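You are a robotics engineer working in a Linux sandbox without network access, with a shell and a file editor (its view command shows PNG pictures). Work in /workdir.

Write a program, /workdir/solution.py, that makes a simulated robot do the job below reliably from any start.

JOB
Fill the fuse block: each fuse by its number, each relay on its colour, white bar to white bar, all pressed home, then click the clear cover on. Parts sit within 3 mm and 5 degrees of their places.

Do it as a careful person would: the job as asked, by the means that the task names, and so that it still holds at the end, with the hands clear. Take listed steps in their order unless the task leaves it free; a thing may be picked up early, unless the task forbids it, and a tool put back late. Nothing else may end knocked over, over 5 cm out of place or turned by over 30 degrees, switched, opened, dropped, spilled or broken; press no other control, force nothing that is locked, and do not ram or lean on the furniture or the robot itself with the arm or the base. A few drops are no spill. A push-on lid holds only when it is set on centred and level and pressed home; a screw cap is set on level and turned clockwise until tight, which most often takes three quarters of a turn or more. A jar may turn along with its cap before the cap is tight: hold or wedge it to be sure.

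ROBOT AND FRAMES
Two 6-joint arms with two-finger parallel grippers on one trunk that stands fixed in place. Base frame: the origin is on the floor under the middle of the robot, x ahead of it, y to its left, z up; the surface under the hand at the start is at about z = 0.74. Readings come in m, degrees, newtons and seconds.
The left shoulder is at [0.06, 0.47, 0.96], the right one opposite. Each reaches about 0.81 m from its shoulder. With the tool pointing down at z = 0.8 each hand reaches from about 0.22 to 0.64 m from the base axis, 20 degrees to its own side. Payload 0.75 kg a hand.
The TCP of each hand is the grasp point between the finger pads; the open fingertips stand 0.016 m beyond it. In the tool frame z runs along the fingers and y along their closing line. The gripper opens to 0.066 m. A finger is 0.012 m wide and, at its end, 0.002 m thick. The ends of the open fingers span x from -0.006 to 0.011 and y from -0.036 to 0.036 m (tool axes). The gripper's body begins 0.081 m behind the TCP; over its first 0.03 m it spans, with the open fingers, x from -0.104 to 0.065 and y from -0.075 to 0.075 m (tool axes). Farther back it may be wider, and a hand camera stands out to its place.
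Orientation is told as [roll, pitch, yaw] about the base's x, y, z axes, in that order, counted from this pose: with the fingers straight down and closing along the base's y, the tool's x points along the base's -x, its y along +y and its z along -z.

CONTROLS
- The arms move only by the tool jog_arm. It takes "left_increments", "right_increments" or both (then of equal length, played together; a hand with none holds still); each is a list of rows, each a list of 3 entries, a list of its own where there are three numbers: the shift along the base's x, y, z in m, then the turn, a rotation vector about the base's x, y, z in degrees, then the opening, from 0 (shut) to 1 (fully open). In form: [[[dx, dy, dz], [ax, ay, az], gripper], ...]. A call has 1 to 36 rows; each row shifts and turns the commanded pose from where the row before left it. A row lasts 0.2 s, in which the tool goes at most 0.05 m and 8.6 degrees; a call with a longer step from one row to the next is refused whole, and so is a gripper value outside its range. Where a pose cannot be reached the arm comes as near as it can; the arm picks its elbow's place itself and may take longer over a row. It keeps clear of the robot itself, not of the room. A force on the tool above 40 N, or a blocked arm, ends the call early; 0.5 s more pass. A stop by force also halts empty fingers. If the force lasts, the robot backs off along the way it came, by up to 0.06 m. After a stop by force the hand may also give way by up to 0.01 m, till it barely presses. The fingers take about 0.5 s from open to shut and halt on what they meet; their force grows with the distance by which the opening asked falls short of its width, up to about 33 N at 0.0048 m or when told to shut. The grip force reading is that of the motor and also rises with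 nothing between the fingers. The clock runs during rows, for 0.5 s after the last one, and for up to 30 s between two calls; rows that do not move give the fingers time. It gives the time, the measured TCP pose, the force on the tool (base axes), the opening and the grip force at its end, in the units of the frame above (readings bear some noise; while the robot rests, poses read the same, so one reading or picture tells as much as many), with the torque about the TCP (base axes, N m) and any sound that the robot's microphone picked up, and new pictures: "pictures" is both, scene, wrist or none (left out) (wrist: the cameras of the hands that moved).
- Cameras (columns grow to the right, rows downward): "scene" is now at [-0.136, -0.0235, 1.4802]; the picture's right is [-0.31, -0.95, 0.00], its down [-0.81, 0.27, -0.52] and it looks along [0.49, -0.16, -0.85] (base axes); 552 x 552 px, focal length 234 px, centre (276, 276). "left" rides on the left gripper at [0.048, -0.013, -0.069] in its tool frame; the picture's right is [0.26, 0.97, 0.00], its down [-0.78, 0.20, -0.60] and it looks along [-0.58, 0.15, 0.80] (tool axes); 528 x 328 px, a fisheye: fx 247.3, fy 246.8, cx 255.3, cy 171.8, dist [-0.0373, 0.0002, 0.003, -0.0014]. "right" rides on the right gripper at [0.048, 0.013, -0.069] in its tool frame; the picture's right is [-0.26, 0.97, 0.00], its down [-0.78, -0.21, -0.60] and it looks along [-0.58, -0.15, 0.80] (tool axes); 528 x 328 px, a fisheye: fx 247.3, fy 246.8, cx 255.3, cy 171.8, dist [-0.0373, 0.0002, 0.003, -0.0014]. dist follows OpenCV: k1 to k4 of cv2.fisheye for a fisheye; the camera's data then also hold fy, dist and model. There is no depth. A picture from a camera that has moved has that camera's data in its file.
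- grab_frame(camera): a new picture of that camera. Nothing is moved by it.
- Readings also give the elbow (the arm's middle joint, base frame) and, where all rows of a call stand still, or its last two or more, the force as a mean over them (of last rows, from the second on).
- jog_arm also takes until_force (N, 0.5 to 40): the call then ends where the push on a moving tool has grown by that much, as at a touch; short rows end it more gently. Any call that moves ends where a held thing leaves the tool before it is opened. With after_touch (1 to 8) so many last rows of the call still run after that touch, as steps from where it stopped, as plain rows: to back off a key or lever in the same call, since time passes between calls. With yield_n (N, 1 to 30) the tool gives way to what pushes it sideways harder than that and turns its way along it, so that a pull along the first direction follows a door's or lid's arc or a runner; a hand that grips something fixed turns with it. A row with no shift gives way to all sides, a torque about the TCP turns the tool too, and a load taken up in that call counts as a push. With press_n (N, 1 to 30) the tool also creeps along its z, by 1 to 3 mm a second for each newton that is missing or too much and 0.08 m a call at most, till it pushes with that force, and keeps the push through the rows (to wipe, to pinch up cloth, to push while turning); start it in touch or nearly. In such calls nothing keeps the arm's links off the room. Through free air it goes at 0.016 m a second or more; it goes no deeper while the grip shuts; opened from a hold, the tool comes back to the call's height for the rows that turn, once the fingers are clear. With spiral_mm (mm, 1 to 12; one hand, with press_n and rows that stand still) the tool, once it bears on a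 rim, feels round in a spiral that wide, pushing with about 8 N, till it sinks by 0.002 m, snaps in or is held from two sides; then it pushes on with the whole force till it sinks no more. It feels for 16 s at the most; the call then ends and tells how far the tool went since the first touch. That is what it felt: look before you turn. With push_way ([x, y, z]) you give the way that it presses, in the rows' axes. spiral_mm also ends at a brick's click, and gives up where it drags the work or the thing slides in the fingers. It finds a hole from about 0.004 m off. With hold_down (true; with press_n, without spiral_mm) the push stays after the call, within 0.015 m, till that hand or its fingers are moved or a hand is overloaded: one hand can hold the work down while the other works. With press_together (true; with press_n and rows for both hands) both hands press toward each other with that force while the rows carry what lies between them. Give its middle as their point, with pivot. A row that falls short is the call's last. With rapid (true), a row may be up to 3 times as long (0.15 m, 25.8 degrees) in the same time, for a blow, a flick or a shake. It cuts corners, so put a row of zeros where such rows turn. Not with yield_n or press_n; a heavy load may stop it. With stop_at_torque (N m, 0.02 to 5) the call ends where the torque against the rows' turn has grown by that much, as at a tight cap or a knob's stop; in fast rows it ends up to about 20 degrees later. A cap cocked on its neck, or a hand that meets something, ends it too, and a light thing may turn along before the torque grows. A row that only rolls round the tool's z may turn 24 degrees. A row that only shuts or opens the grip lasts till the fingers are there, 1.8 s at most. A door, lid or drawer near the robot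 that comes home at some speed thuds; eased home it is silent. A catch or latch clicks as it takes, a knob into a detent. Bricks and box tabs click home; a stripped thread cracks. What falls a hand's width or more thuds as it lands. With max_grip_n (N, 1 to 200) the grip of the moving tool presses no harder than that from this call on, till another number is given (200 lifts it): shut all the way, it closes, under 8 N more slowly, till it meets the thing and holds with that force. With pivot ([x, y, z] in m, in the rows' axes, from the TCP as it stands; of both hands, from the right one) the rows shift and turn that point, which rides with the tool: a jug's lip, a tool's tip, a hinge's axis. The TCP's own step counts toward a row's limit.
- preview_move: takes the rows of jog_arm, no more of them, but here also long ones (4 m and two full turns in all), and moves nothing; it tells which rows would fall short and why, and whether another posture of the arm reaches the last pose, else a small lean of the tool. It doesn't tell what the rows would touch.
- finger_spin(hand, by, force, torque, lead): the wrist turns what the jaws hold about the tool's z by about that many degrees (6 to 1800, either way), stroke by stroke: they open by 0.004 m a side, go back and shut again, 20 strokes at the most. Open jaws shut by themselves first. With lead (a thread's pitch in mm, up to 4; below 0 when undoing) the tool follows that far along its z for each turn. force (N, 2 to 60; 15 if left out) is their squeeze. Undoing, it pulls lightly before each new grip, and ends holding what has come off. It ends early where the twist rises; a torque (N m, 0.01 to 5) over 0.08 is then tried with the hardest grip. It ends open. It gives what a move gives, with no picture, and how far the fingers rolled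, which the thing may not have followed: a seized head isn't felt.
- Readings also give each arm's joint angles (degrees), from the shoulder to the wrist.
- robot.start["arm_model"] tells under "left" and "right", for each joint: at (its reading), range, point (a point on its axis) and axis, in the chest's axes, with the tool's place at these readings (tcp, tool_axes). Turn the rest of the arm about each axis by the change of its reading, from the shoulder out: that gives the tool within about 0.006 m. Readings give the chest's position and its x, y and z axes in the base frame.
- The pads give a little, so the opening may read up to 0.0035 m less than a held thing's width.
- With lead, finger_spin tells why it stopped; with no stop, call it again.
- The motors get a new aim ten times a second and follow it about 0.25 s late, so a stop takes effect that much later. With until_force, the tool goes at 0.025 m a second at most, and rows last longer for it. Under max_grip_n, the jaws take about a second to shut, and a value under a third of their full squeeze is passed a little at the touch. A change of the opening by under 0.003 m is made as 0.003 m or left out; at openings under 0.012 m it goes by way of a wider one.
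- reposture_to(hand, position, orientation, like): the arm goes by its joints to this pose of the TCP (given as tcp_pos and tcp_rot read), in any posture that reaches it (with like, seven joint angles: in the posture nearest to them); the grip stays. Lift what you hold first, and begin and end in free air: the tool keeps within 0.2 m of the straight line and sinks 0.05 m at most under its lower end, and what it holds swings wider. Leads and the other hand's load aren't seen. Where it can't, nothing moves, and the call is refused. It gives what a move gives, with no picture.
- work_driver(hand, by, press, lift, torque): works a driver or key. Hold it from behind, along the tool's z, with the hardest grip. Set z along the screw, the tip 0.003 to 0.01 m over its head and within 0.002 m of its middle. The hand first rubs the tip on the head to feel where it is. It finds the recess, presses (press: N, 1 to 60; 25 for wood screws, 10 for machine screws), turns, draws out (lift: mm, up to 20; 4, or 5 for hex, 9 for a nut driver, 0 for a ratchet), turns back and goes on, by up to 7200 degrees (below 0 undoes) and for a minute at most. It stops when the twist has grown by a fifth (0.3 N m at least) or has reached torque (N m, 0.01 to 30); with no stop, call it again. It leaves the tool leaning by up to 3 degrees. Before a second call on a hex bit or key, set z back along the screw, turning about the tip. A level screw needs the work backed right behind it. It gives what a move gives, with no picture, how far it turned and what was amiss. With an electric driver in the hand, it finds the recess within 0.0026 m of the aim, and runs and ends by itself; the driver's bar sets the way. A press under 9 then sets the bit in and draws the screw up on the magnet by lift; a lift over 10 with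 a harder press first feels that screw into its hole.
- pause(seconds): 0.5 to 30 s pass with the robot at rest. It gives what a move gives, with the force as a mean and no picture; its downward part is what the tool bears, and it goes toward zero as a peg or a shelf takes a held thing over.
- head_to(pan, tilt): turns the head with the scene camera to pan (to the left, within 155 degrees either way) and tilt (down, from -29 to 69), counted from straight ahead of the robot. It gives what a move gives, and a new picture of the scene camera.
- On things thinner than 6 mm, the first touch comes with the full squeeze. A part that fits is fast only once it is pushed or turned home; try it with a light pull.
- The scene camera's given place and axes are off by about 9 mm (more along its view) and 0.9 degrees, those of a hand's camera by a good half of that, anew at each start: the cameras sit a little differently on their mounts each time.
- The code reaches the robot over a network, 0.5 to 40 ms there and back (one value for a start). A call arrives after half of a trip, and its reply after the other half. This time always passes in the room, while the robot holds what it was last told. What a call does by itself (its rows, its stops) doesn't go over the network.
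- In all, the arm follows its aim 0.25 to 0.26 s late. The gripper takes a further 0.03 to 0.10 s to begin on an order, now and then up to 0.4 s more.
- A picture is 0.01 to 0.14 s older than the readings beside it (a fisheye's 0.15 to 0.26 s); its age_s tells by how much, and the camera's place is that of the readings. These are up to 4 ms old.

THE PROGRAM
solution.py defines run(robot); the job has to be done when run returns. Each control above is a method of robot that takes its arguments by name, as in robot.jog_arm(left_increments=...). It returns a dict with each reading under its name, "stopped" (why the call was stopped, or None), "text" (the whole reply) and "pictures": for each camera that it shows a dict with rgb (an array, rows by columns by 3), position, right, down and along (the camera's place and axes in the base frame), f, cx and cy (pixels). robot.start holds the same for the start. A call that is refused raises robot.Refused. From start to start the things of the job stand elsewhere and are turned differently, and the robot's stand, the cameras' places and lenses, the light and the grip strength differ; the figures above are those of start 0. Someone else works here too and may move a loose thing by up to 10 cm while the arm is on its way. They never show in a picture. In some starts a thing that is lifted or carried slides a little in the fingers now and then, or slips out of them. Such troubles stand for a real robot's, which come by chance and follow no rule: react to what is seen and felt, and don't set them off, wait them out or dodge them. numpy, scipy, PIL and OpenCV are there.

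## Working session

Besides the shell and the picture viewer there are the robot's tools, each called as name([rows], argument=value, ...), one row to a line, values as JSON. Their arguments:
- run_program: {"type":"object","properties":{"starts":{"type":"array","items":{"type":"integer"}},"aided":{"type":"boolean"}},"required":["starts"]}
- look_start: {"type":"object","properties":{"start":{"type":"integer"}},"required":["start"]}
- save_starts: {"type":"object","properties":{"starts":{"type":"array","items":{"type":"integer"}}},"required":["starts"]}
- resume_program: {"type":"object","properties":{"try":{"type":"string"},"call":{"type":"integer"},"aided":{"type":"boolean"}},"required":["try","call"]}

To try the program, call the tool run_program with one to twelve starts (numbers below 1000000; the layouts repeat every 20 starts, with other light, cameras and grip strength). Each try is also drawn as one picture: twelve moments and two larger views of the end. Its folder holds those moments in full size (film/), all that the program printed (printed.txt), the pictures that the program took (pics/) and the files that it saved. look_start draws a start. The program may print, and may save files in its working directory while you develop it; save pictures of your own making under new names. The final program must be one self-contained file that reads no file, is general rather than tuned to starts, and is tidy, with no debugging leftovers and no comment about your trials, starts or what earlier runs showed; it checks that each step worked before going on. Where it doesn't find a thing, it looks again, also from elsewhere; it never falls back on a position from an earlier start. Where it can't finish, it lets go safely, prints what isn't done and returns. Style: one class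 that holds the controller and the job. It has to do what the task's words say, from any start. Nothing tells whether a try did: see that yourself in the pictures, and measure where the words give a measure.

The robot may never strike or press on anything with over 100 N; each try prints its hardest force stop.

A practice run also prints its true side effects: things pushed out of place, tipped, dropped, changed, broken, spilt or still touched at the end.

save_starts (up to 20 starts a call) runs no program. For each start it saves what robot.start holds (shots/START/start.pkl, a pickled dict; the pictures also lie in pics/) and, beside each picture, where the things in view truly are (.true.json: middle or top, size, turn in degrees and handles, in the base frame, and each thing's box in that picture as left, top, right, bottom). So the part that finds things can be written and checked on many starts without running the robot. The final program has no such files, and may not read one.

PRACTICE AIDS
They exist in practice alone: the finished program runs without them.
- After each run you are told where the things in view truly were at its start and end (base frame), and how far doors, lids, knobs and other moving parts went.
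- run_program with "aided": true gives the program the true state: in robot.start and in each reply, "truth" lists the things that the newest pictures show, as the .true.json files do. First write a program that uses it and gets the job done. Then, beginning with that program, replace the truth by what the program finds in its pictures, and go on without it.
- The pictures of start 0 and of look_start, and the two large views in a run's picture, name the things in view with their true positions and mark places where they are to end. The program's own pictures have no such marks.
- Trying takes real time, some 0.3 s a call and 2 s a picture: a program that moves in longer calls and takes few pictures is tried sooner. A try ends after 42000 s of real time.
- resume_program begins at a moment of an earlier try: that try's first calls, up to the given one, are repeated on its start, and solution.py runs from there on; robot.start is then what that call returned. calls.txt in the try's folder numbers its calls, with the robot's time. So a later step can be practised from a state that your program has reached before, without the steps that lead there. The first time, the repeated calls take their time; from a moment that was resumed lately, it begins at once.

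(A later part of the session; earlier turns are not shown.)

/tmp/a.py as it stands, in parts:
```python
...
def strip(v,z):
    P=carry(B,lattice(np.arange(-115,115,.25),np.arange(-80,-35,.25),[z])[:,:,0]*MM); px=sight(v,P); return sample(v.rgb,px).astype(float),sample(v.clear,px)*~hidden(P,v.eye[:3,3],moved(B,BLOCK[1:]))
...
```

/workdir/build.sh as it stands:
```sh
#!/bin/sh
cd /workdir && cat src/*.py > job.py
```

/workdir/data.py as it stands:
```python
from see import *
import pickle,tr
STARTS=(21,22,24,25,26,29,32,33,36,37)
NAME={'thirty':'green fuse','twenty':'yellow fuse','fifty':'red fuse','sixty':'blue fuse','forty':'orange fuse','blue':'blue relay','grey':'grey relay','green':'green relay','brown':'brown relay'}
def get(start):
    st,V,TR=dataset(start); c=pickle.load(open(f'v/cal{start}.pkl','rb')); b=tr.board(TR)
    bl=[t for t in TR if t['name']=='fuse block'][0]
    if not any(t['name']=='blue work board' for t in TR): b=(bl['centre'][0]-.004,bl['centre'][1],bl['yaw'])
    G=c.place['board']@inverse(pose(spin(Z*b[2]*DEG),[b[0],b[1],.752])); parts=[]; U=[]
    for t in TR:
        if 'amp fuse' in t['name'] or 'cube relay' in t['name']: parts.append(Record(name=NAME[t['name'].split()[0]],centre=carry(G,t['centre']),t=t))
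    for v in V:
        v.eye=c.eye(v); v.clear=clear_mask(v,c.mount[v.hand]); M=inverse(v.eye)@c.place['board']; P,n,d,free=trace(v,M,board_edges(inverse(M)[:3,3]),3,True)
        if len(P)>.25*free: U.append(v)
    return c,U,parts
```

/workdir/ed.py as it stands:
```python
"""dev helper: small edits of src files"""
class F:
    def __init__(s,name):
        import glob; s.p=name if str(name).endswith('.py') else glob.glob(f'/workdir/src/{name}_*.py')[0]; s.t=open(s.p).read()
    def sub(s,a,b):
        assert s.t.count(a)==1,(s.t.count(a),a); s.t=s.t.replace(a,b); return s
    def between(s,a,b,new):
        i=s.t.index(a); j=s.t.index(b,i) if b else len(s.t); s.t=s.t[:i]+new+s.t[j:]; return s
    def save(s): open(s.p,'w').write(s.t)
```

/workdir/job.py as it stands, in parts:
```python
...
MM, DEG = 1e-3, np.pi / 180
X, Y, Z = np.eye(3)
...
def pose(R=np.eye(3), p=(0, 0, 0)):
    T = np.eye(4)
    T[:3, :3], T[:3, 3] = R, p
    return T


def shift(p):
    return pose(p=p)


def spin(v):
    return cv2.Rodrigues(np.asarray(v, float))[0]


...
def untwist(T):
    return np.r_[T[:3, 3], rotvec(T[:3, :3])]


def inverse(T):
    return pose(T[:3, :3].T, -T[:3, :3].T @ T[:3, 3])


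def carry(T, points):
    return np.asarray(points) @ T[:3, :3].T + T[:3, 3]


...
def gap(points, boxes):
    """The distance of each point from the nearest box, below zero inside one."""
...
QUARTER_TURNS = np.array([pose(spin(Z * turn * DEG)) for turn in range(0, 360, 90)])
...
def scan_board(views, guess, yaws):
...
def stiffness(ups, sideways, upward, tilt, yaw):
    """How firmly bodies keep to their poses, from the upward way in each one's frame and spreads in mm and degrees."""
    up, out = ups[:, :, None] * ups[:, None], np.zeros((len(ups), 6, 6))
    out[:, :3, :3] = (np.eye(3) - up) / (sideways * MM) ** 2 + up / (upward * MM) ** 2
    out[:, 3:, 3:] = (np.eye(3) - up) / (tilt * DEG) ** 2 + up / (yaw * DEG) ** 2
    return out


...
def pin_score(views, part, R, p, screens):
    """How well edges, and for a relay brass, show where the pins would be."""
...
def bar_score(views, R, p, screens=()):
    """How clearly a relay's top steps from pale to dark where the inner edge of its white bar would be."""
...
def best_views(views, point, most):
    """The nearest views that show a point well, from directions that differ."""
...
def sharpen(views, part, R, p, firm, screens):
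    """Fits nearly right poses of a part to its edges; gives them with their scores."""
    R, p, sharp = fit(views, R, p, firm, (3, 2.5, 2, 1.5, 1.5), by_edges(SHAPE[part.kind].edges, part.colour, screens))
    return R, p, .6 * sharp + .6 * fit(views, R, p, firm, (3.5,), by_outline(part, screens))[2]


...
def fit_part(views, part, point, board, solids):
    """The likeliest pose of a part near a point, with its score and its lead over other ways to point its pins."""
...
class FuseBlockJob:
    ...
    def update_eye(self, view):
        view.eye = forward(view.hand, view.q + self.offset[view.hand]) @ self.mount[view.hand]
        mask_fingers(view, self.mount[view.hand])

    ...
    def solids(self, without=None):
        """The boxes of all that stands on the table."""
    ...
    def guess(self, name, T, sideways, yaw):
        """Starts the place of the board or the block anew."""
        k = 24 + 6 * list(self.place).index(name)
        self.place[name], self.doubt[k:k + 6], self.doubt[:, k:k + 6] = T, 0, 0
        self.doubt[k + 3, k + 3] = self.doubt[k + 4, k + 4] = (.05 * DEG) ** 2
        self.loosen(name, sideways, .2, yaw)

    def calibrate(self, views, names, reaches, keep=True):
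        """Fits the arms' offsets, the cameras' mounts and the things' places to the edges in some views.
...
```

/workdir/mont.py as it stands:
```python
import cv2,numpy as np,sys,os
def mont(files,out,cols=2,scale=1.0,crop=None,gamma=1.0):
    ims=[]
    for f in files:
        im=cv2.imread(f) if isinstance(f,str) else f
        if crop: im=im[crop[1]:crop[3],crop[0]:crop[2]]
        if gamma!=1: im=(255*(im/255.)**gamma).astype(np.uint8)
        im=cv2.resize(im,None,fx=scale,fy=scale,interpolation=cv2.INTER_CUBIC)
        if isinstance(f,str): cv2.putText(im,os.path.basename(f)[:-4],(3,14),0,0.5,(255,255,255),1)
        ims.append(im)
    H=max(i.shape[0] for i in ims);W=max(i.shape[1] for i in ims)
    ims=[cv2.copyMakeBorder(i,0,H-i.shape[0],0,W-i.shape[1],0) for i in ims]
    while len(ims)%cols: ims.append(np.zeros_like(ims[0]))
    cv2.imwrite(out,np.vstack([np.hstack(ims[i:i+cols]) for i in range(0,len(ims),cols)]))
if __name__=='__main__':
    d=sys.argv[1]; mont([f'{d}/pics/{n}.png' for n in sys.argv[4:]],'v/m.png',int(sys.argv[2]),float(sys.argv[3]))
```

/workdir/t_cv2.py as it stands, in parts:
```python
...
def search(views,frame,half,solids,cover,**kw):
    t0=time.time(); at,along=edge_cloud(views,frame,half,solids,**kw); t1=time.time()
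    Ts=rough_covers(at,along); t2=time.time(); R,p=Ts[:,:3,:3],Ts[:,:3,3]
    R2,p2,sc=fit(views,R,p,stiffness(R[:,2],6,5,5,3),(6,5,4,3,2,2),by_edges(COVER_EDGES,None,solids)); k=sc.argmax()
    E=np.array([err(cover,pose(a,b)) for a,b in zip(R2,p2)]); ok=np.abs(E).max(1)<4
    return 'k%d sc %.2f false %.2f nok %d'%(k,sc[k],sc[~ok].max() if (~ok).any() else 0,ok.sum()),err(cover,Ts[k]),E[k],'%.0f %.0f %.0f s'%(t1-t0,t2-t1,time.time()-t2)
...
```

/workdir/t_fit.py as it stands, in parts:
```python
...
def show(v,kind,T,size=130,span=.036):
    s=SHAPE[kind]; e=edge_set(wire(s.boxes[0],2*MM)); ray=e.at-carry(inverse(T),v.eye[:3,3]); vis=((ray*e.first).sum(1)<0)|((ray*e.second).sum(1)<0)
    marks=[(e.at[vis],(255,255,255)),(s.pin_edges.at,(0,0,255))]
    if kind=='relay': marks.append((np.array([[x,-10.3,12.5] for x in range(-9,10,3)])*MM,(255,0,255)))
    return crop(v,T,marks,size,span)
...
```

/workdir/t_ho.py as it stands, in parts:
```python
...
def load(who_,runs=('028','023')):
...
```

```bash
cd /workdir && cat t_wb2.py; sed -n 1,40p t_fit.py; cat src/3_vision.py | sed -n 1,150p
```

```text
"""re-runs saved part searches with and without white balance"""
import pickle,glob,trial,os,sys,job as J
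from job import *
from dev import *
from trial import true_parts
scores=[]
_fp=J.fit_part
def fp(*a):
    r=_fp(*a); scores.append((a[1].number,r[0],r[1])); return r
J.fit_part=fp
out=[]
for run in sorted(glob.glob('runs/02[89]_start*')+glob.glob('runs/033_start*'))[int(sys.argv[1])::2]:
    fs=sorted(glob.glob(run+'/finds/*.pkl')); sts=sorted(glob.glob(run+'/st_*.pkl'))
    views=pickle.load(open(fs[0],'rb'))[0]; s=pickle.load(open(sts[1],'rb'))
    gains={h:colour_gains([v for v in views if v.hand==h],s.place['board']) for h in SIDE}
    for n,f in enumerate(fs[:12]):
        views,nums,around,truth=pickle.load(open(f,'rb'))
        if around is None and n: continue
        st=sts[1] if n==0 else [x for x in sts if int(x[-8:-4])<int(f[-8:-4])][-1]; res={}
        for mode in sys.argv[2].split(','):
            s=pickle.load(open(st,'rb')); scores.clear()
            for v in views: v.maps={}; v.gains=1 if mode=='off' else gains[v.hand]
            parts=[s.parts[k] for k in nums]
            for p in parts: p.decoys=[]
            FuseBlockJob.find_parts(s,views,parts,around)
            for p in parts:
                sc=max([c for k,T,c in scores if k==p.number and (p.pose is None or T is p.pose)],default=0); e=t=np.nan
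                ts=[t for nm,t in true_parts(truth) if nm==p.name]
                if p.pose is not None and ts:
                    c=carry(p.pose,[0,0,-SHAPE[p.kind].pin_length/2]); tt=min(ts,key=lambda t:length(c-t['centre'])); e=length(c-tt['centre'])/MM; t=abs(np.arccos(min(1,p.pose[2,2]))/DEG-tt['tilt'])
                out.append((run[-3:],f[-8:-4],p.name,mode,p.pose is not None,sc,p.lead,e,t))
    pickle.dump(out,open('/tmp/wb2_%s.pkl'%sys.argv[1],'wb'))
from job import *
import data,pickle,sys,time,tr
from mont import mont
np.set_printoptions(suppress=True,linewidth=170,precision=1)
def convert(v):
    w=Record(hand=v.hand,rgb=v.rgb,eye=v.eye,maps={},clear=v.clear,focal=v.focal,centre=v.centre,dist=v.dist,q=v.q,width=v.width,tag=v.tag); return w
def crop(v,T,boxes,size=130,span=.036):
    c=T[:3,3]; z=unit(c-v.eye[:3,3]); x=unit(np.cross(v.eye[:3,1],z)); y=np.cross(z,x); g=np.linspace(-span,span,size)
    uv=sight(v,c+g[None,:,None]*x+g[:,None,None]*y); im=cv2.remap(v.rgb,uv,None,cv2.INTER_CUBIC)[...,::-1].astype(float)
    im=np.clip(im*min(2.5,max(1,150/(1+np.percentile(im,90)))),0,255).astype(np.uint8).copy(); D=length(c-v.eye[:3,3])
    for P,col in boxes:
        Q=carry(T,P)-v.eye[:3,3]; Q=Q/(Q@z)[:,None]*D
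        for u in np.c_[Q@x,Q@y]/span*(size-1)/2+(size-1)/2:
            if 0<=u.min() and u.max()<size-1: im[int(round(u[1])),int(round(u[0]))]=col
    return im
def show(v,kind,T,size=130,span=.036):
    s=SHAPE[kind]; e=edge_set(wire(s.boxes[0],2*MM)); ray=e.at-carry(inverse(T),v.eye[:3,3]); vis=((ray*e.first).sum(1)<0)|((ray*e.second).sum(1)<0)
    marks=[(e.at[vis],(255,255,255)),(s.pin_edges.at,(0,0,255))]
    if kind=='relay': marks.append((np.array([[x,-10.3,12.5] for x in range(-9,10,3)])*MM,(255,0,255)))
    return crop(v,T,marks,size,span)
if __name__=='__main__':
  ims=[]; close=int(sys.argv[1]); t0=time.time(); n=0; E=[]
  for start in data.STARTS:
    c,V,parts=data.get(start); S=[convert(v) for v in V if v.tag=='survey' or close and v.tag not in('block','cover')]; B=c.place['board']
    for q in parts:
        part=Record(colour=q.name.split()[0],kind=q.name.split()[1]); U=best_views(S,q.centre,7 if not close else 5)
        T,sc,lead=fit_part(U,part,q.centre+[.003,-.003,0],B,moved(B,RACKS)); n+=1
        e=(carry(T,[0,0,-SHAPE[part.kind].pin_length/2])-q.centre)/MM; tilt=np.degrees(np.arccos(T[2,2])); bad=length(e)>4 or abs(tilt-q.t['tilt'])>8; E.append((sc,lead))
        if bad or lead<.08 or sc<.55: print(start,'%-12s'%q.name,'sc %.2f lead %.2f'%(sc,lead),np.round(e,1),'%.0f/%d'%(tilt,q.t['tilt']),'BAD' if bad else '')
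        if bad:
            im=np.hstack([show(v,part.kind,T) for v in (U*2)[:4]]); cv2.putText(im,'%d %s'%(start,q.name),(2,12),0,.45,(255,255,255)); ims.append(im)
  print(n,(time.time()-t0)/n,np.percentile(E,[10,50,90],axis=0).round(2).tolist())
  if ims: mont(ims[:21],'v/m.png',3)
# ------------------------------------------------------------------------------------------------------------ pictures

def make_view(picture, hand=None, width=None):
    eye = pose(squared_up(np.array([picture[k] for k in ('right', 'down', 'along')], float).T), picture['position'])
    rgb = np.ascontiguousarray(picture['rgb'])
    view = Record(hand=hand, rgb=rgb, eye=eye, gains=1, maps={}, clear=np.ones(rgb.shape[:2], np.uint8),
                  focal=np.array([picture['f'], picture.get('fy', picture['f'])]),
                  centre=np.array([picture['cx'], picture['cy']]),
                  dist=picture['dist'] if picture.get('model') == 'fisheye' else None)
    if hand:
        view.q, view.width = joints(hand, eye @ inverse(camera_mount(hand))), width
        mask_fingers(view, camera_mount(hand))
    return view


def project(view, P):
    """The pixels of points given in the camera's frame."""
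    radius = length(P[..., :2]) + 1e-12
    off_axis = np.minimum(np.arctan2(radius, P[..., 2]), 1.5)
    bent = np.tan(off_axis) if view.dist is None else off_axis * np.polyval([*view.dist[::-1], 1], off_axis ** 2)
    return (P[..., :2] * (bent / radius)[..., None] * view.focal + view.centre).astype(np.float32)


def sight(view, points):
    return project(view, carry(inverse(view.eye), points))


def sample(image, pixels):
    flat = pixels.reshape(-1, 2).astype(np.float32)
    rows = np.concatenate([flat, np.zeros((-len(flat) % 256, 2), np.float32)]).reshape(-1, 256, 2)
    out = cv2.remap(image, rows, None, cv2.INTER_LINEAR).reshape(-1, *image.shape[2:])
    return out[:len(flat)].reshape(*pixels.shape[:-1], *image.shape[2:])


def mask_fingers(view, mount):
    """Marks as clear what lies within the lens' circle and beside the fingers."""
    view.clear[:] = 0
    cv2.circle(view.clear[2:-2], (int(view.centre[0]), int(view.centre[1])), 252, 1, -1)
    for depths in ((0, 20), (20, 40), (40, 60), (60, 85)):
        for side, points in zip((-1, 1), finger_points(view.width, depths)):
            if depths[0] >= 40:
                points = np.vstack([points, points + [.012, side * .008, 0]])
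            hull = cv2.convexHull(np.round(project(view, carry(inverse(mount), points))).astype(np.int32))
            cv2.fillConvexPoly(view.clear, hull, 0)
            cv2.polylines(view.clear, [hull], True, 0, 7)


def colour_cell(rgb):
    top = rgb.max(-1) + 12
    first, second = (((rgb[..., k] - rgb[..., k + 1]) / top * 63 + 64).astype(np.int32) for k in (0, 1))
    return (np.log(top / 12) * 5).astype(np.int32) * 128 ** 2 + first * 128 + second


def colour_density(rgb):
    """How a paint spreads over the colour cells under shade, gloss and grain."""
    shade, gloss = np.meshgrid(np.arange(-1.7, .55, .02), np.arange(0, 1, .02))
    weight = (np.exp(-(shade / .4) ** 2) + .25 * np.exp(-(shade / 1.3) ** 2)) * (np.exp(-gloss / .22) + .02)
    lit = np.maximum(np.add(rgb, 4) * np.exp(shade[..., None] * [.88, 1, 1.1]) - 4, 0)
    white = (gloss * np.exp(np.minimum(shade, 0)))[..., None] * [200, 196, 186]
    cells = colour_cell(np.minimum((lit ** 2.2 + white ** 2.2) ** (1 / 2.2), 255))
    layers = np.bincount(cells.ravel(), weight.ravel() / weight.sum(), 16 * 128 ** 2).astype(np.float32)
    return np.array([cv2.GaussianBlur(layer, (0, 0), blur) + .2 * cv2.GaussianBlur(layer, (0, 0), 2.5 * blur)
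                     for layer, blur in zip(layers.reshape(16, 128, 128), 1.2 + 9 * np.exp(-np.arange(.5, 16) / 5))])


def colour_tables():
    paints = {name: np.mean([colour_density(c) for c in tones], 0) for name, tones in PAINT.items()}
    paints['brown'] *= .6
    ground = sum(colour_density(c) * GROUND.count(c) for c in set(GROUND)) / len(GROUND)
    rest = ground + .1 * sum(paints.values()) + 3e-6
    return {name: (255 * d / (.9 * d + rest)).astype(np.uint8).ravel() for name, d in paints.items()}


COLOUR_TABLES = colour_tables()


def colour_gains(views, board):
    """Gains for a camera's red, green and blue that make the board round the racks look its usual blue."""
    points, tints = carry(board, lattice(range(-330, -120, 8), (-88, -10, 0, 10, 84), [0]).reshape(-1, 3) * MM), []
    for view in views:
        pixels, eye = sight(view, points), view.eye[:3, 3]
        seen = (sample(view.clear, pixels) > 0) & ~hidden(points, eye, moved(board, RACKS) + [BASE_PLATE])
        level = np.log(sample(view.rgb, pixels)[seen & (length(points - eye) < .3)] + 4.)
        tints += list(level - level[:, 1:2])
    return np.exp(np.clip(BOARD_TINT - np.median(tints, 0), -.12, .12)) if len(tints) > 30 else 1


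def likeness(view, colour, pixels):
    """How likely the pixels are to show this paint, from 0 to 1."""
    if not view.maps:
        cells = colour_cell(cv2.GaussianBlur(np.minimum(view.rgb * view.gains, 255).astype(np.float32), (0, 0), .7))
        view.maps = {name: table[cells] for name, table in COLOUR_TABLES.items()}
    return sample(view.maps[colour], pixels) / np.float32(255)


def slopes(view, lines, span):
    """The change of colour over a span of samples along each line, against the line's brightness."""
    rgb = sample(view.rgb, lines).astype(np.float32)
    return length(rgb[..., span:, :] - rgb[..., :-span, :]) / (rgb.max((-1, -2))[..., None] + 25)


def across(view, R, p, edges, offsets, screens=()):
    """Lines of pixels across the edges of a body at several poses (R, p), running outward.

    With them go the number of faces that show at each edge, whether the line is in sight, and how far a small twist
    of the body moves the edge along its line.
    """
    ray = edges.at - (view.eye[:3, 3] - p)[:, None] @ R
    faces = ((ray * edges.first).sum(-1) < 0).astype(int) + ((ray * edges.second).sum(-1) < 0)
    out = unit(np.cross(edges.along, ray))
    out *= np.where((out * (edges.first + edges.second)).sum(-1, keepdims=True) < 0, -1, 1)
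    pixel, back = length(ray)[..., None] / view.focal[0], R.transpose(0, 2, 1)
    points = edges.at @ back + p[:, None]
    middle = sight(view, points)
    lines = middle[:, :, None] + (sight(view, points + out * pixel @ back) - middle)[:, :, None] * offsets[:, None]
    seen = sample(view.clear, lines) * ~hidden(points, view.eye[:3, 3], screens)[..., None]
    return Record(pixels=lines, faces=faces, seen=seen, ray=ray,
                  moves=np.concatenate([out, np.cross(edges.at, out)], -1) / pixel)


def peak_of(strength, offsets, reach):
    """The height and the place of the highest peak on each line, near ones preferred."""
    best = (strength * (1 - .4 * (offsets / reach) ** 2)).argmax(-1)[..., None]
    top = np.take_along_axis(strength, best, -1)
    near = np.maximum(strength - .45 * top, 0) * (np.abs(offsets - offsets[best]) < 2.1)
    return top[..., 0], (near * offsets).sum(-1) / (near.sum(-1) + 1e-9)


def trace(view, T, edges, reach, screens, by_hue):
    """Finds edges of known colours near their places: their moves and offsets, and how many were in sight."""
    offsets = np.arange(-reach - 1.5, reach + 1.51, .5)
    lines = across(view, T[None, :3, :3], T[None, :3, 3], edges, offsets, screens)
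    use = ((lines.faces[0] == 1) | (edges.first == edges.second).all(1)) & (lines.seen[0, :, len(offsets) // 2] > 0)
    if not use.any():
        return np.zeros((0, 6)), np.zeros(0), 0
    pixels, seen, step = lines.pixels[0, use], lines.seen[0, use], edges.step[use]
    aside = unit(pixels[:, -1:] - pixels[:, :1])[..., ::-1] * [1, -1]
    level = np.log(sum(sample(view.rgb, pixels + k * aside) / 3 for k in (-1, 0, 1)) + 15)
    change = level[:, :-4] - level[:, 4:]
    if by_hue:
        change -= change.mean(-1, keepdims=True)
    agreed = (change * unit(step)[:, None]).sum(-1)
    strength = (agreed - .7 * length(change - agreed[..., None] * unit(step)[:, None])) * seen[:, :-4] * seen[:, 4:]
    top, offset = peak_of(strength, offsets[2:-2], reach)
    found = (top > .16 * length(step)) & (np.abs(offset) < reach)
    return lines.moves[0, use][found], offset[found], use.sum()


def flatten(view, frame, half, cell):
    """The picture as it falls on a square in the plane of a frame, indexed by x and y, and where it is clear."""
```

```bash
cd /workdir && cat > t_188.py <<'EOF'
import pickle,glob,trial,sys,job as J
from job import *
from t_fit import show
from mont import mont
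run='runs/035_start188'
sts=sorted(glob.glob(run+'/st_*.pkl'))
ims=[]
for f in ('0034','0485'):
    views,nums,around,truth=pickle.load(open(f'{run}/finds/{f}.pkl','rb'))
    st=sts[1] if f=='0034' else [x for x in sts if int(x[-8:-4])<int(f)][-1]
    s=pickle.load(open(st,'rb')); p=s.parts[9]; B=s.place['board']
    Tr=B@shift([-.208,.046,.0135+.0125])
    print(f,'pose in board',np.round(carry(inverse(B),p.pose[:3,3])/MM,1), s.gains)
    U=best_views(views,Tr[:3,3],6)
    sol=s.solids(p); near=[b for b in sol if gap(Tr[:3,3],[b])<.06]
    R,q,sc=sharpen(U,p,Tr[None,:3,:3],Tr[None,:3,3],stiffness(Z[None],.5,.2,.2,1),near); print('rack',sc,np.round(carry(inverse(B),q[0])/MM,1))
    W=pose(R[0],q[0])@QUARTER_TURNS; print(' pins',pin_score(U,p,W[:,:3,:3],W[:,:3,3],near),'bars',bar_score(U,W[:,:3,:3],W[:,:3,3],near))
    T,sc,lead=fit_part(U,p,p.pose[:3,3],B,sol); print('fit',sc,lead,np.round(carry(inverse(B),T[:3,3])/MM,1),T[2,2],' pins',pin_score(U,p,T[None,:3,:3],T[None,:3,3],near),'bars',bar_score(U,T[None,:3,:3],T[None,:3,3],near))
    ims.append(np.hstack([show(v,'relay',pose(R[0],q[0]),170) for v in U]))
    ims.append(np.hstack([show(v,'relay',p.pose,170) for v in U]))
w=max(i.shape[1] for i in ims); cv2.imwrite('v/m.png',np.vstack([np.pad(i,((0,0),(0,w-i.shape[1]),(0,0))) for i in ims]))
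EOF
python3 t_188.py
```

```text
0034 pose in board [-228.    46.    22.6] {'right': array([1., 1., 1.]), 'left': array([1., 1., 1.])}
rack [0.2] [-207.8   45.8   25.9]
 pins [0. 0. 0. 0.] bars [-0.4 -0.4 -0.4 -0.2]
fit 0.6200535461718244 0.1768044759499125 [-228.1   46.    22.5] 0.0003122288765070766  pins [0.2] bars [0.1]
0485 pose in board [-227.8   46.    22.6] {'right': array([1., 1., 1.]), 'left': array([1., 1., 1.])}
rack [0.1] [-208.    45.9   25.9]
 pins [0. 0. 0. 0.] bars [-0.4 -0.3 -0.5 -0.3]
fit 0.7860828972012328 0.15792245324570375 [-227.4   45.5   26.1] 0.9999969867293667  pins [0.] bars [0.7]
```

View /workdir/v/m.png

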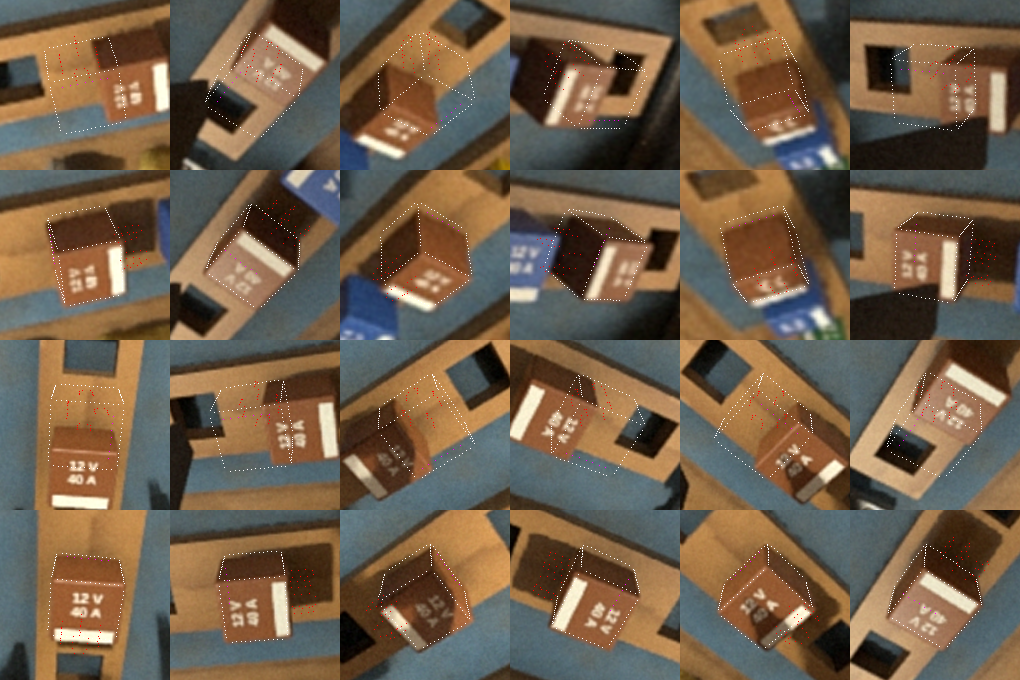

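```bash
cd /workdir && cat > t_bx.py <<'EOF'
import pickle,glob,trial,sys
from job import *
out=[]
for run in sorted(glob.glob('runs/02[2-9]_start*')+glob.glob('runs/03[35]_start*')):
    sts=sorted(glob.glob(run+'/st_*.pkl'))
    if len(sts)<2 or not sts[0].endswith('0002.pkl'): continue
    try: s=pickle.load(open(sts[1],'rb'))
    except Exception as e: continue
    if s.place['block'] is None: continue
    p=carry(inverse(s.place['board']),s.place['block'][:3,3])/MM
    out.append('%s:%.0f,%.0f'%(run.split('start')[1],p[0],p[1]))
print(' '.join(out))
EOF
python3 t_bx.py; sed -n 150,295p src/3_vision.py
```

```text
81:0,11 86:-0,11 92:39,14 96:0,11 101:0,10 102:-0,11 103:0,11 104:0,11 105:0,11 106:-0,11 108:-0,11 111:1,11 114:-0,11 115:0,11 117:43,9 119:0,11 120:0,11 121:0,11 122:-0,11 123:0,11 126:-0,11 127:0,11 129:-0,11 130:0,11 132:39,14 133:22,42 136:0,11 138:0,11 141:0,10 142:-0,11 143:0,11 144:0,11 145:0,11 146:-0,11 147:0,11 151:0,11 153:22,42 154:0,11 155:0,11 159:0,11 161:0,11 162:0,11 163:0,11 164:0,11 166:0,11 167:0,11 171:0,11 172:39,14 173:22,42 176:0,11 177:43,9 179:0,11 180:0,11 181:-0,11 182:0,11 183:0,11 184:-0,11 185:0,11 186:-0,11 187:0,11 188:-20,11 189:-0,11 190:0,11 191:0,11
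    """The picture as it falls on a square in the plane of a frame, indexed by x and y, and where it is clear."""
    steps = np.arange(-round(half / cell), round(half / cell) + 1) * cell
    points = carry(frame, lattice(steps, steps, [0])[:, :, 0])
    pixels = sight(view, points)
    smooth = cv2.GaussianBlur(view.rgb.astype(np.float32), (0, 0), .8)
    clear = sample(view.clear, pixels) * ~hidden(points, view.eye[:3, 3], [BASE_PLATE])
    return sample(smooth, pixels), clear.astype(np.float32)


def stencil(half, cell, rectangles, ground=0.):
    """A square picture, indexed by x and y, of rectangles (x, y, width, height in millimetres, value)."""
    count = 2 * round(half / cell) + 1
    fine = (np.arange(4 * count) + .5 - 2 * count) / 4 * cell / MM
    image = np.full((4 * count, 4 * count, *np.shape(ground)), ground, np.float32)
    for x, y, width, height, value in rectangles:
        image[np.ix_(np.abs(fine - x) < width / 2, np.abs(fine - y) < height / 2)] = value
    return cv2.resize(image, (count, count), interpolation=cv2.INTER_AREA)


def scan(layers, template, cell, yaws):
    """The planar pose at which a template matches best; layers gives the picture to match for each yaw."""
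    best, middle = (-np.inf, None), len(template) // 2
    for yaw in yaws:
        turned = cv2.warpAffine(template, cv2.getRotationMatrix2D((middle, middle), yaw, 1), template.shape[:2])
        match = sum(cv2.filter2D(np.ascontiguousarray(layer), -1, np.ascontiguousarray(kernel),
                                 borderType=cv2.BORDER_CONSTANT)
                    for layer, kernel in zip(np.atleast_3d(layers(yaw)).transpose(2, 0, 1),
                                             np.atleast_3d(turned).transpose(2, 0, 1)))
        if match.max() > best[0]:
            at = np.array(np.unravel_index(match.argmax(), match.shape)) - len(match) // 2
            best = match.max(), pose(spin(Z * yaw * DEG), [*at * cell, 0])
    return best[1]


def scan_board(views, guess, yaws):
    cell, total, count = 4 * MM, 0, .5
    for view in views:
        rgb, clear = flatten(view, guess, .56, cell)
        total = total + clear * np.clip((.45 - np.log((rgb[..., 0] + 6) / (rgb[..., 2] + 6))) / .4, -1, 1)
        count = count + clear
    racks = [(*rack.pose[:2, 3] / MM, *rack.half[:2] * 2 / MM, -1.5) for rack in RACKS]
    template = stencil(.4, cell, [(0, 0, 740, 250, -1), (0, 0, 688, 198, 1), (110, 0, 440, 150, .4), *racks])
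    return guess @ scan(lambda yaw: total / count, template, cell, yaws)


def scan_block(views, guess, half):
    """Finds the block by the pattern on its top and by the strip of labels on its foot."""
    def contrast(rgb):
        top = np.log(rgb.max(-1) + 15)
        layers = np.dstack([top, top - np.log(rgb.min(-1) + 15)])
        return np.clip(cv2.GaussianBlur(layers, (0, 0), .6) - cv2.GaussianBlur(layers, (0, 0), 3), -.25, .25)

    cell, some_colour, layers = 2 * MM, (160, 110, 70), []
    for level in (0, LABEL_LEVEL * MM):
        flat = [flatten(view, guess @ shift(level * Z), half, cell) for view in views]
        count = sum(clear for _, clear in flat)[..., None] + 1
        layers.append(sum(contrast(rgb) * clear[..., None] for rgb, clear in flat) / count)
    top = [(*row[:4], row[5]) for row in block_pattern([some_colour] * len(SOCKETS))]
    foot = [(0, LABELS[0][1], 180, 18, BAR_WHITE)] + [(*label, some_colour) for label in LABELS]
    template = np.dstack([contrast(stencil(.12, cell, pattern, BLOCK_GREY)) for pattern in (top, foot)])
    layers = np.dstack(layers)
    return guess @ scan(lambda yaw: layers, template, cell, range(0, 360, 3))


def edge_cloud(views, frame, half, solids):
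    """The points in a box, off the known things, at which the views agree best on an edge; with its directions."""
    grid, total, count = carry(frame, lattice(*(np.arange(-h, h, 2 * MM) for h in half))).astype(np.float32), 0, 1
    for view in views:
        level = np.log(cv2.GaussianBlur(view.rgb.astype(np.float32), (0, 0), .7).mean(-1) + 15)
        pixels = sight(view, grid)
        clear = sample(cv2.erode(view.clear, np.ones((5, 5))), pixels)
        slope = np.stack(np.gradient(sample(level, pixels)), -1)
        slope *= (clear / np.hypot(length(slope), .02))[..., None]
        total, count = total + slope[..., :, None] * slope[..., None, :], count + clear
    use = np.trace(total, axis1=-2, axis2=-1) > .3 * count
    use[use] = (gap(grid[use], solids) > 4 * MM) & (gap(grid[use], [BASE_PLATE]) > .04)
    change, ways = np.linalg.eigh(total[use] / count[use][:, None, None])
    best = np.argsort(change @ [5, -1, -1])[:4000]
    return grid[use][best], ways[best, :, 0] @ frame[:3, :3].T


def cover_sections(at, along):
    """Poses, best first, in which the cover's cross section meets the lines in a cloud of edges."""
    cell, middle, rolls, found = 2 * MM, at.mean(0), np.arange(-50, 51, 2) * DEG, []
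    corners = COVER_SECTION / cell * np.exp(1j * rolls[:, None])
    for yaw, pitch in lattice(range(0, 180, 2), range(-48, 49, 3)).reshape(-1, 2):
        R = spin(Z * yaw * DEG) @ spin(Y * pitch * DEG)
        cells = np.clip((at[np.abs(along @ R[:, 0]) > .99] - middle) @ R[:, 1:] / cell + 128.5, 0, 255).astype(int)
        if len(cells) < 40:
            continue
        lines = np.bincount(cells @ [1, 256], minlength=256 ** 2).reshape(256, 256).astype(np.float32)
        lines = np.sqrt(cv2.GaussianBlur(lines, (5, 5), 1))
        peaks = np.argwhere((lines == cv2.dilate(lines, np.ones((5, 5)))) & (lines > .5 * lines.max())) @ [1j, 1]
        origins = peaks[:, None, None] - corners[:, :4]
        spots = origins[..., None] + corners[:, None]
        score = sample(lines, np.stack([spots.real, spots.imag], -1)) @ np.repeat([1, .5], 4)
        k = np.unravel_index(score.argmax(), score.shape)
        origin = (origins[k] - 128 - 128j) * cell
        found.append((score[k], pose(R @ spin(X * rolls[k[1]]), middle + R @ [0, origin.real, origin.imag])))
    return [T for _, T in sorted(found, key=lambda section: -section[0])]


def scan_cover(at, along):
    """Rough poses of the cover, level or tilted, in a cloud of edges; its handle and ends place it lengthwise."""
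    poses, steps = [], np.arange(-300, 300, 2)[:, None]
    for T in cover_sections(at, along)[:300]:
        (x, y, z), way = carry(inverse(T), at).T / MM, np.abs(along @ T[:3, :3])
        handle = x[(way[:, 0] > .97) & (np.abs(y) < 11) & (np.abs(z - 8) < 12)]
        ends = x[(way[:, 1] > .97) & (np.abs(y) < 46) & (np.abs(z) < 5)]
        score = np.sqrt((np.abs(handle - steps) < 30).sum(1))
        score += sum(np.sqrt((np.abs(ends - steps - end) < 3).sum(1)) for end in (-93.5, 93.5)) / 2
        T = T @ shift(X * steps[score.argmax()] * MM)
        if all(length(untwist(inverse(T) @ other) * np.repeat([1, .08], 3)) > 9 * MM for other in poses):
            poses.append(T)
        if len(poses) == 24:
            break
    return poses


def read_colours(views, block):
    """The colour that each socket asks for, by its marks and its label against the block's own grey."""
    def tint(rgb, grey):
        step = np.log(np.add(rgb, 15.) / np.add(grey, 15.))
        return step - step.mean(-1, keepdims=True)

    def seen(view, places):
        points = carry(block, np.array(places) * MM)
        pixels, open_to_view = sight(view, points), ~hidden(points, view.eye[:3, 3], moved(block, BLOCK[1:]))
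        return sample(view.rgb, pixels)[sample(view.clear, pixels) * open_to_view > 0]

    colours = []
    for k, (kind, x, y) in enumerate(SOCKETS):
        marks = [(a, b + t * h, 0) for a, b, _, h, _ in socket_marks(kind, x, y) for t in (-.3, -.1, .1, .3)]
        marks += [(a + s * 11, b + t, LABEL_LEVEL) for a, b, *_ in LABELS[k:k + 1]
                  for s in (-1, 1) for t in range(-5, 6)]
        plain = [(x + s * 11, y + t, 0) for s in (-1, 1) for t in (-10, -7, 7, 10)]
        tints = [row for view in views if len(seen(view, plain)) > 2
                 for row in tint(seen(view, marks), np.median(seen(view, plain), 0))]
        if len(tints) < 12:
            raise RuntimeError('the colours on the block cannot be read')
        known = tint(list(MARKS[kind].values()), BLOCK_GREY)
        shown, known = (t / (length(t)[..., None] + .1) for t in (np.mean(tints, 0), known))
        colours.append(list(MARKS[kind])[length(known - shown).argmin()])
    return colours
```

```bash
cd /workdir && cat > t_bx2.py <<'EOF'
import pickle,glob,trial,sys,time
from job import *
np.set_printoptions(suppress=True,precision=1)
def fresh(run):
    sts=sorted(glob.glob(run+'/st_*.pkl')); s0=pickle.load(open(sts[0],'rb')); s1=pickle.load(open(sts[1],'rb'))
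    views=pickle.load(open(sorted(glob.glob(run+'/finds/*.pkl'))[0],'rb'))[0][:15]
    for v in views: v.maps={}; s0.update_eye(v)
    return s0,s1,views
def rel(s,s1): # board error relative to the calibrated block of the run
    return untwist(inverse(s1.place['board'])@s.place['board'])[[0,1,5]]/[MM,MM,DEG]
if __name__=='__main__':
  for run in sorted(glob.glob(sys.argv[1])):
    s,s1,views=fresh(run); B=s1.place['board']
    B0=pose(spin(Z*np.arctan2(B[1,0],B[0,0])),[*B[:2,3],.752])
    s.guess('board',scan_board(views,B0,range(-4,5)),20,3); a=rel(s,s1)
    sc=s.calibrate(views,['board'],(26,22,18,14,10,7,5,4,3),keep=False)['board']; b=rel(s,s1)
    s.guess('board',scan_board(views,s.place['board'],[0]),20,3); c=rel(s,s1)
    sc2=s.calibrate(views,['board'],(10,7,5,4,3),keep=False)['board']
    print(run[-3:],a,b,'%.2f'%sc,'rescan',c,rel(s,s1),'%.2f'%sc2)
EOF
python3 t_bx2.py 'runs/035_start*'
```

```text
180 [-12.   4.   2.] [-0.3  1.1 -0. ] 0.80 rescan [-0.3  1.1 -0. ] [-0.2  1.  -0. ] 0.80
181 [ -8. -20.  -3.] [ 0.1  0.4 -0. ] 0.78 rescan [ 0.1  0.4 -0. ] [-0.3  1.1  0. ] 0.78
182 [12.  0. -2.] [ 0.3  0.5 -0.1] 0.77 rescan [ 0.3  0.5 -0.1] [-0.2  1.  -0. ] 0.77
183 [-12.  -8.  -1.] [-0.5  0.   0.1] 0.80 rescan [-0.5  0.   0.1] [-0.4  0.2  0.1] 0.81
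184 [12.  0.  0.] [-0.   0.9  0.1] 0.80 rescan [-0.   0.9  0.1] [-0.3  0.9  0.1] 0.80
185 [  4. -12.  -3.] [-0.5  1.2 -0. ] 0.82 rescan [-0.5  1.2 -0. ] [-0.6  1.2  0. ] 0.82
186 [-0. -4. -3.] [-0.1  1.6  0.1] 0.77 rescan [-0.1  1.6  0.1] [-0.6  1.5  0.2] 0.78
187 [-8. -4. -1.] [-0.3  0.1  0. ] 0.79 rescan [-0.3  0.1  0. ] [-0.4  0.2  0. ] 0.79
188 [8. 8. 2.] [ 1.7 -0.1 -0. ] 0.64 rescan [-22.3  -0.1  -0. ] [-20.    2.4  -0.1] 0.77
189 [-4.  8.  2.] [-0.1  1.4  0.1] 0.77 rescan [-0.1  1.4  0.1] [-0.   1.6  0. ] 0.77
190 [-16.  -4.  -0.] [-0.7  0.7  0.1] 0.80 rescan [-0.7  0.7  0.1] [-0.3  0.3  0. ] 0.80
191 [4. 8. 3.] [-1.2  0.6  0.1] 0.79 rescan [-1.2  0.6  0.1] [-0.8  0.7  0.1] 0.79
```

```bash
cd /workdir && cat > /tmp/e2.py <<'EOF'
from ed import F
f=F(5)
f.sub("""        self.guess('board', scan_board(views, self.place['board'], range(-4, 5)), 20, 3)
        if self.calibrate(views, ['board'], (26, 22, 18, 14, 10, 7, 5, 4, 3), keep=False)['board'] < .3:
            raise RuntimeError('the work board is not found')
""","""        for reaches in ((26, 22, 18, 14, 10, 7, 5, 4, 3), (10, 7, 5, 4, 3)):
            self.guess('board', scan_board(views, self.place['board'], range(-4, 5)), 20, 3)
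            share = self.calibrate(views, ['board'], reaches, keep=False)['board']
        if share < .3:
            raise RuntimeError('the work board is not found')
""")
f.save()
EOF
python3 /tmp/e2.py && ./build.sh; grep -n "^ *\[\|!!\|^check_seats\|^inspect\|^pick\|^lay" runs/035_start188/log.txt | tail -22 | cut -c1-150; sed -n '/^check_seats/,$p' runs/035_start188/log.txt | sed 's/  */ /g' | cut -c1-150 | head -40
python3 - <<'EOF'
import glob,re,numpy as np
S=[]
for d in sorted(glob.glob('runs/02[89]_start*')+glob.glob('runs/03[35]_start*')):
    L=open(d+'/log.txt').read().split('\n')
    for i,l in enumerate(L):
        if l.startswith('insert'):
            sc=[float(re.search(r'sc (-?[\d.]+)',x)[1]) for x in L[i+1:i+5] if 'check_hold' in x]
            if len(sc)==2: S.append((max(sc),d[-3:],l.split()[1]))
S.sort(); print(len(S),S[:16])
EOF
```

```text
179:lay 331 t=525 right
182:inspect 340 t=541 grey relay
185:pick 347 t=565 grey relay
212:inspect 405 t=643 green relay
215:pick 413 t=668 green relay
242:inspect 473 t=746 brown relay
246:pick 485 t=776 brown relay
258:!! 526 RuntimeError('the fingers did not shut on the right thing')
282:!! 571 RuntimeError('the brown relay did not find its socket')
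300:!! 592 RuntimeError('the brown relay did not find its socket')
318:!! 613 RuntimeError('the brown relay did not find its socket')
319:lay 616 t=992 right
322:inspect 625 t=1006 brown relay
325:pick 632 t=1028 brown relay
327:!! 635 RuntimeError('the brown relay is not where it was')
328:inspect 638 t=1040 brown relay
332:pick 650 t=1069 brown relay
363:check_seats 710 t=1168
375:inspect 719 t=1191 grey relay
379:pick 731 t=1217 grey relay
387:   [746] stopped in row 3 (right hand): the force on the tool passed its limit at 41 N (the readings are from after the stop); the commanded pose 
389:   [747] stopped in row 3 (right hand): the force on the tool passed its limit at 43 N (the readings are from after the stop); the commanded pose 
check_seats 710 t=1168
 block [ 0.4 -0.4 -0.3] [0. 0. 0.4] share 0.43
 refit 719 check_seats sc 0.64 [-0.4 0.2 -0.6] [ 0.5 1. -0.2] err [ 1.5 1.1 -1.1] tilt 1/0 was [ 1.3 0.6 -0.5] t 0/0
 refit 719 check_seats sc 0.60 [ 0.5 -0.2 0.6] [ 1.3 -3.3 -0.7] err [ 1.6 -0.3 0.1] tilt 4/0 was [ 1.7 0.6 -0.5] t 0/0
 refit 719 check_seats sc 0.73 [ 0.1 -0.3 0.6] [ 0.4 -0.8 0.2] err [1.9 0.4 0.1] tilt 1/0 was [ 2.1 0.6 -0.5] t 0/0
 refit 719 check_seats sc 0.66 [-0. -0.3 0.9] [-0.4 -0.5 -0.2] err [1.1 0.6 0.5] tilt 1/0 was [ 1.5 0.6 -0.4] t 0/0
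 refit 719 check_seats sc 0.59 [-0.4 -0.4 0.9] [ 0.6 -0.3 0.1] err [1.6 0.9 0.5] tilt 1/0 was [ 1.9 0.6 -0.4] t 0/0
 refit 719 check_seats sc 0.70 [ 0.2 -0.9 -0.1] [-0.8 -2.1 -0.7] err [ 1.3 0.2 -0.5] tilt 2/0 was [ 2.3 0.6 -0.4] t 0/0
 refit 719 check_seats sc 0.56 [ 0. 0.7 -0.4] [-1.6 -0.1 0.6] err [ 2.3 0.2 -0.7] tilt 2/0 was [ 1.8 0.3 -0.3] t 0/0
 refit 719 check_seats sc 0.40 [ 0.4 -0.1 0.4] [-1.6 0.5 -0.5] err [ 0.7 -0.1 -0.8] tilt 2/0 was [ 0.9 0.3 -1.3] t 0/0
 refit 719 check_seats sc 0.54 [ 0.1 -0.1 0.6] [-0.5 -0.5 -0.4] err [ 0.9 0.1 -0.6] tilt 1/0 was [ 1. 0.3 -1.2] t 0/0
 refit 719 check_seats sc 0.51 [-0.2 -0.1 1. ] [-1.8 1.6 -0.5] err [ 0.8 0.6 -0.2] tilt 2/1 was [ 1.2 0.3 -1.2] t 0/1
inspect 719 t=1191 grey relay
 found grey relay NONE
 found grey relay [ 318. -223. 799.] lead 0.13 err [ 1.1 -0.1 -1.4] tilt 0/0
 plan grey relay [ 318. -223. 799.] lead 0.13 err [ 1.1 -0.1 -1.4] tilt 0/0 r direct c1.1 lean0 sz28+9 roll0 bite12
pick 731 t=1217 grey relay
 refit 733 pick sc 0.64 [-0.2 0.4 -0. ] [-0.1 -0. 0.3] err [ 1.6 0.1 -1.5] tilt 0/0 was [ 1.1 -0.1 -1.4] t 0/0
 feed 740 n4 [ 0.1 -0.3 0. ] [-0.1 -0.1 -0. ]
 take 741 [0.3 0.2 0.4] [-0.1 -0.1 -0. ] w 26.9 F [-1.1 -1. 1.8]
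 bear 742 14 [ 0.1 -0.1 -0.2] [-0. -0.1 -0. ] F [-0. -0. 20.] 
 bear 743 18 [ 0.2 -0.1 -0.2] [-0. -0.1 -0. ] F [-2. -2. 26.] 
 bear 744 23 [ 0.2 -0.1 -0.3] [-0. -0.1 -0. ] F [ 0. 0. 28.] 
 bear 745 28 [ 0.2 0. -0.5] [-0. 0. -0.1] F [-1. -2. 34.] 
 [746] stopped in row 3 (right hand): the force on the tool passed its limit at 41 N (the readings are from after the stop); the commanded pose is now
 bear 746 34 [ 0.3 0.6 -0.7] [ 0.1 -0.1 -0.1] F [0. 2. 1.] 
 [747] stopped in row 3 (right hand): the force on the tool passed its limit at 43 N (the readings are from after the stop); the commanded pose is now
 bear 747 42 [ 0.3 0.6 -0.7] [ 0.2 -0.1 -0.1] F [0. 1. 1.] 
 bear 748 20 [ 0.4 0.5 -0.7] [ 0.2 -0.2 -0.1] F [ 3. 4. 21.] 
 bear 749 0 [ 0.3 0.6 -0.7] [ 0.2 -0.2 -0. ] F [-1. 0. 5.] 
close_cover 752 t=1242
 cover 760 sc 0.60 [0.9 0. 5.6] [-1.7 -0.1 -1.2] err [ 1. 2.8 -1.2] yaw 88.8/-91.0
 cover 762 sc 0.35 [-0.9 0.4 0.1] [-0. 0. -0.2] err [ 0.6 1.9 -1.1] yaw 88.6/-91.0
 feed 770 n4 [ 0.2 -0.7 -0.3] [ 0.1 0.1 -0. ]
 take 771 [ 0.2 -0.7 0.1] [ 0.1 0.1 -0.1] w 13.4 F [-1.3 0.5 5.6]
 cover 775 sc 0.58 [-0.5 0.1 -0.2] [-0.1 0.2 0. ] err [ 2.1 2.3 -2.4] yaw -91.0/89.0
 feed 783 n8 [-0.8 0.1 -1.1] [-0.4 -0.4 -1.3]
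 bear 790 6 [-0.5 -0.1 11. ] [ 0. -0.2 0.3] F [0. 0. 2.] 
 bear 791 11 [-0.6 -1.1 7.9] [-0.1 -0.2 0.2] F [4. 3. 6.] 
 bear 792 14 [-0.7 -1.5 3.5] [-0.2 0.2 0.2] F [3. 3. 8.] 
489 [(0.25, '120', '607'), (0.25, '185', '80'), (0.3, '142', '382'), (0.32, '182', '435'), (0.34, '188', '550'), (0.35, '120', '423'), (0.36, '122', '360'), (0.36, '145', '82'), (0.37, '181', '263'), (0.37, '188', '595'), (0.38, '120', '235'), (0.38, '141', '250'), (0.38, '186', '211'), (0.39, '186', '249'), (0.39, '188', '574'), (0.4, '121', '491')]
```

```bash
cd /workdir && python3 - <<'EOF'
import glob,re,numpy as np
S=[];P=[];H=[];C=[]
for d in sorted(glob.glob('runs/02[89]_start*')+glob.glob('runs/03[1-5]_start*')):
    L=open(d+'/log.txt').read().split('\n')
    for i,l in enumerate(L):
        if l.startswith('close_cover') and d[5:8]>='031':
            c=[x for x in L[i+1:i+8] if x.strip().startswith(('cover','feed','!!'))]
            k=next((j for j,x in enumerate(c) if not x.strip().startswith('cover')),len(c))
            if k>=2: S.append((float(re.search(r'sc (-?[\d.]+)',c[k-1])[1]),d[-3:],c[k].split()[0] if k<len(c) else ''))
        m=re.search(r'refit \d+ (\w+) sc (-?[\d.]+).*?err \[([^]]*)\]',l)
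        if m:
            e=np.abs(np.array(m[3].split(),float)).max()
            {'pick':P,'hand_over':H,'check_seats':C}.get(m[1],[]).append((float(m[2]),d[-3:],int(e)))
for n,A in (('cover',S),('pick',P),('hand',H),('seats',C)): A.sort(); print(n,len(A),A[:22])
EOF
```

```text
cover 30 [(0.22, '161', '!!'), (0.27, '167', 'feed'), (0.35, '188', 'feed'), (0.38, '141', 'feed'), (0.39, '141', 'feed'), (0.45, '180', 'feed'), (0.46, '173', 'feed'), (0.46, '179', 'feed'), (0.47, '141', 'feed'), (0.47, '163', 'feed'), (0.47, '189', 'feed'), (0.48, '141', 'feed'), (0.48, '164', 'feed'), (0.48, '167', 'feed'), (0.48, '181', 'feed'), (0.49, '183', 'feed'), (0.5, '161', 'feed'), (0.51, '184', 'feed'), (0.52, '141', 'feed'), (0.53, '176', 'feed'), (0.53, '185', 'feed'), (0.54, '182', 'feed')]
pick 703 [(0.04, '182', 65), (0.08, '181', 82), (0.1, '188', 64), (0.2, '132', 12), (0.31, '171', 2), (0.32, '147', 3), (0.42, '189', 2), (0.43, '147', 4), (0.43, '191', 3), (0.45, '129', 1), (0.46, '145', 2), (0.47, '173', 1), (0.49, '172', 4), (0.49, '191', 6), (0.5, '173', 1), (0.51, '147', 3), (0.51, '154', 1), (0.51, '163', 3), (0.51, '163', 3), (0.51, '164', 8), (0.52, '138', 2), (0.52, '143', 5)]
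hand 288 [(0.35, '172', 2), (0.36, '159', 0), (0.36, '172', 3), (0.36, '191', 2), (0.4, '159', 1), (0.4, '179', 3), (0.41, '188', 10), (0.42, '176', 6), (0.42, '188', 9), (0.43, '132', 1), (0.43, '138', 1), (0.43, '179', 1), (0.44, '184', 8), (0.45, '147', 2), (0.45, '179', 0), (0.46, '171', 4), (0.46, '183', 5), (0.47, '120', 2), (0.47, '147', 2), (0.47, '171', 4), (0.47, '171', 4), (0.47, '177', 3)]
seats 450 [(0.4, '188', 0), (0.43, '145', 4), (0.43, '151', 5), (0.44, '132', 1), (0.44, '145', 5), (0.45, '181', 10), (0.46, '172', 1), (0.47, '120', 4), (0.47, '123', 3), (0.47, '153', 1), (0.48, '133', 2), (0.48, '133', 2), (0.48, '138', 2), (0.48, '141', 9), (0.48, '164', 7), (0.49, '132', 1), (0.49, '132', 2), (0.49, '142', 4), (0.5, '120', 3), (0.5, '126', 0), (0.5, '145', 4), (0.5, '151', 5)]
```

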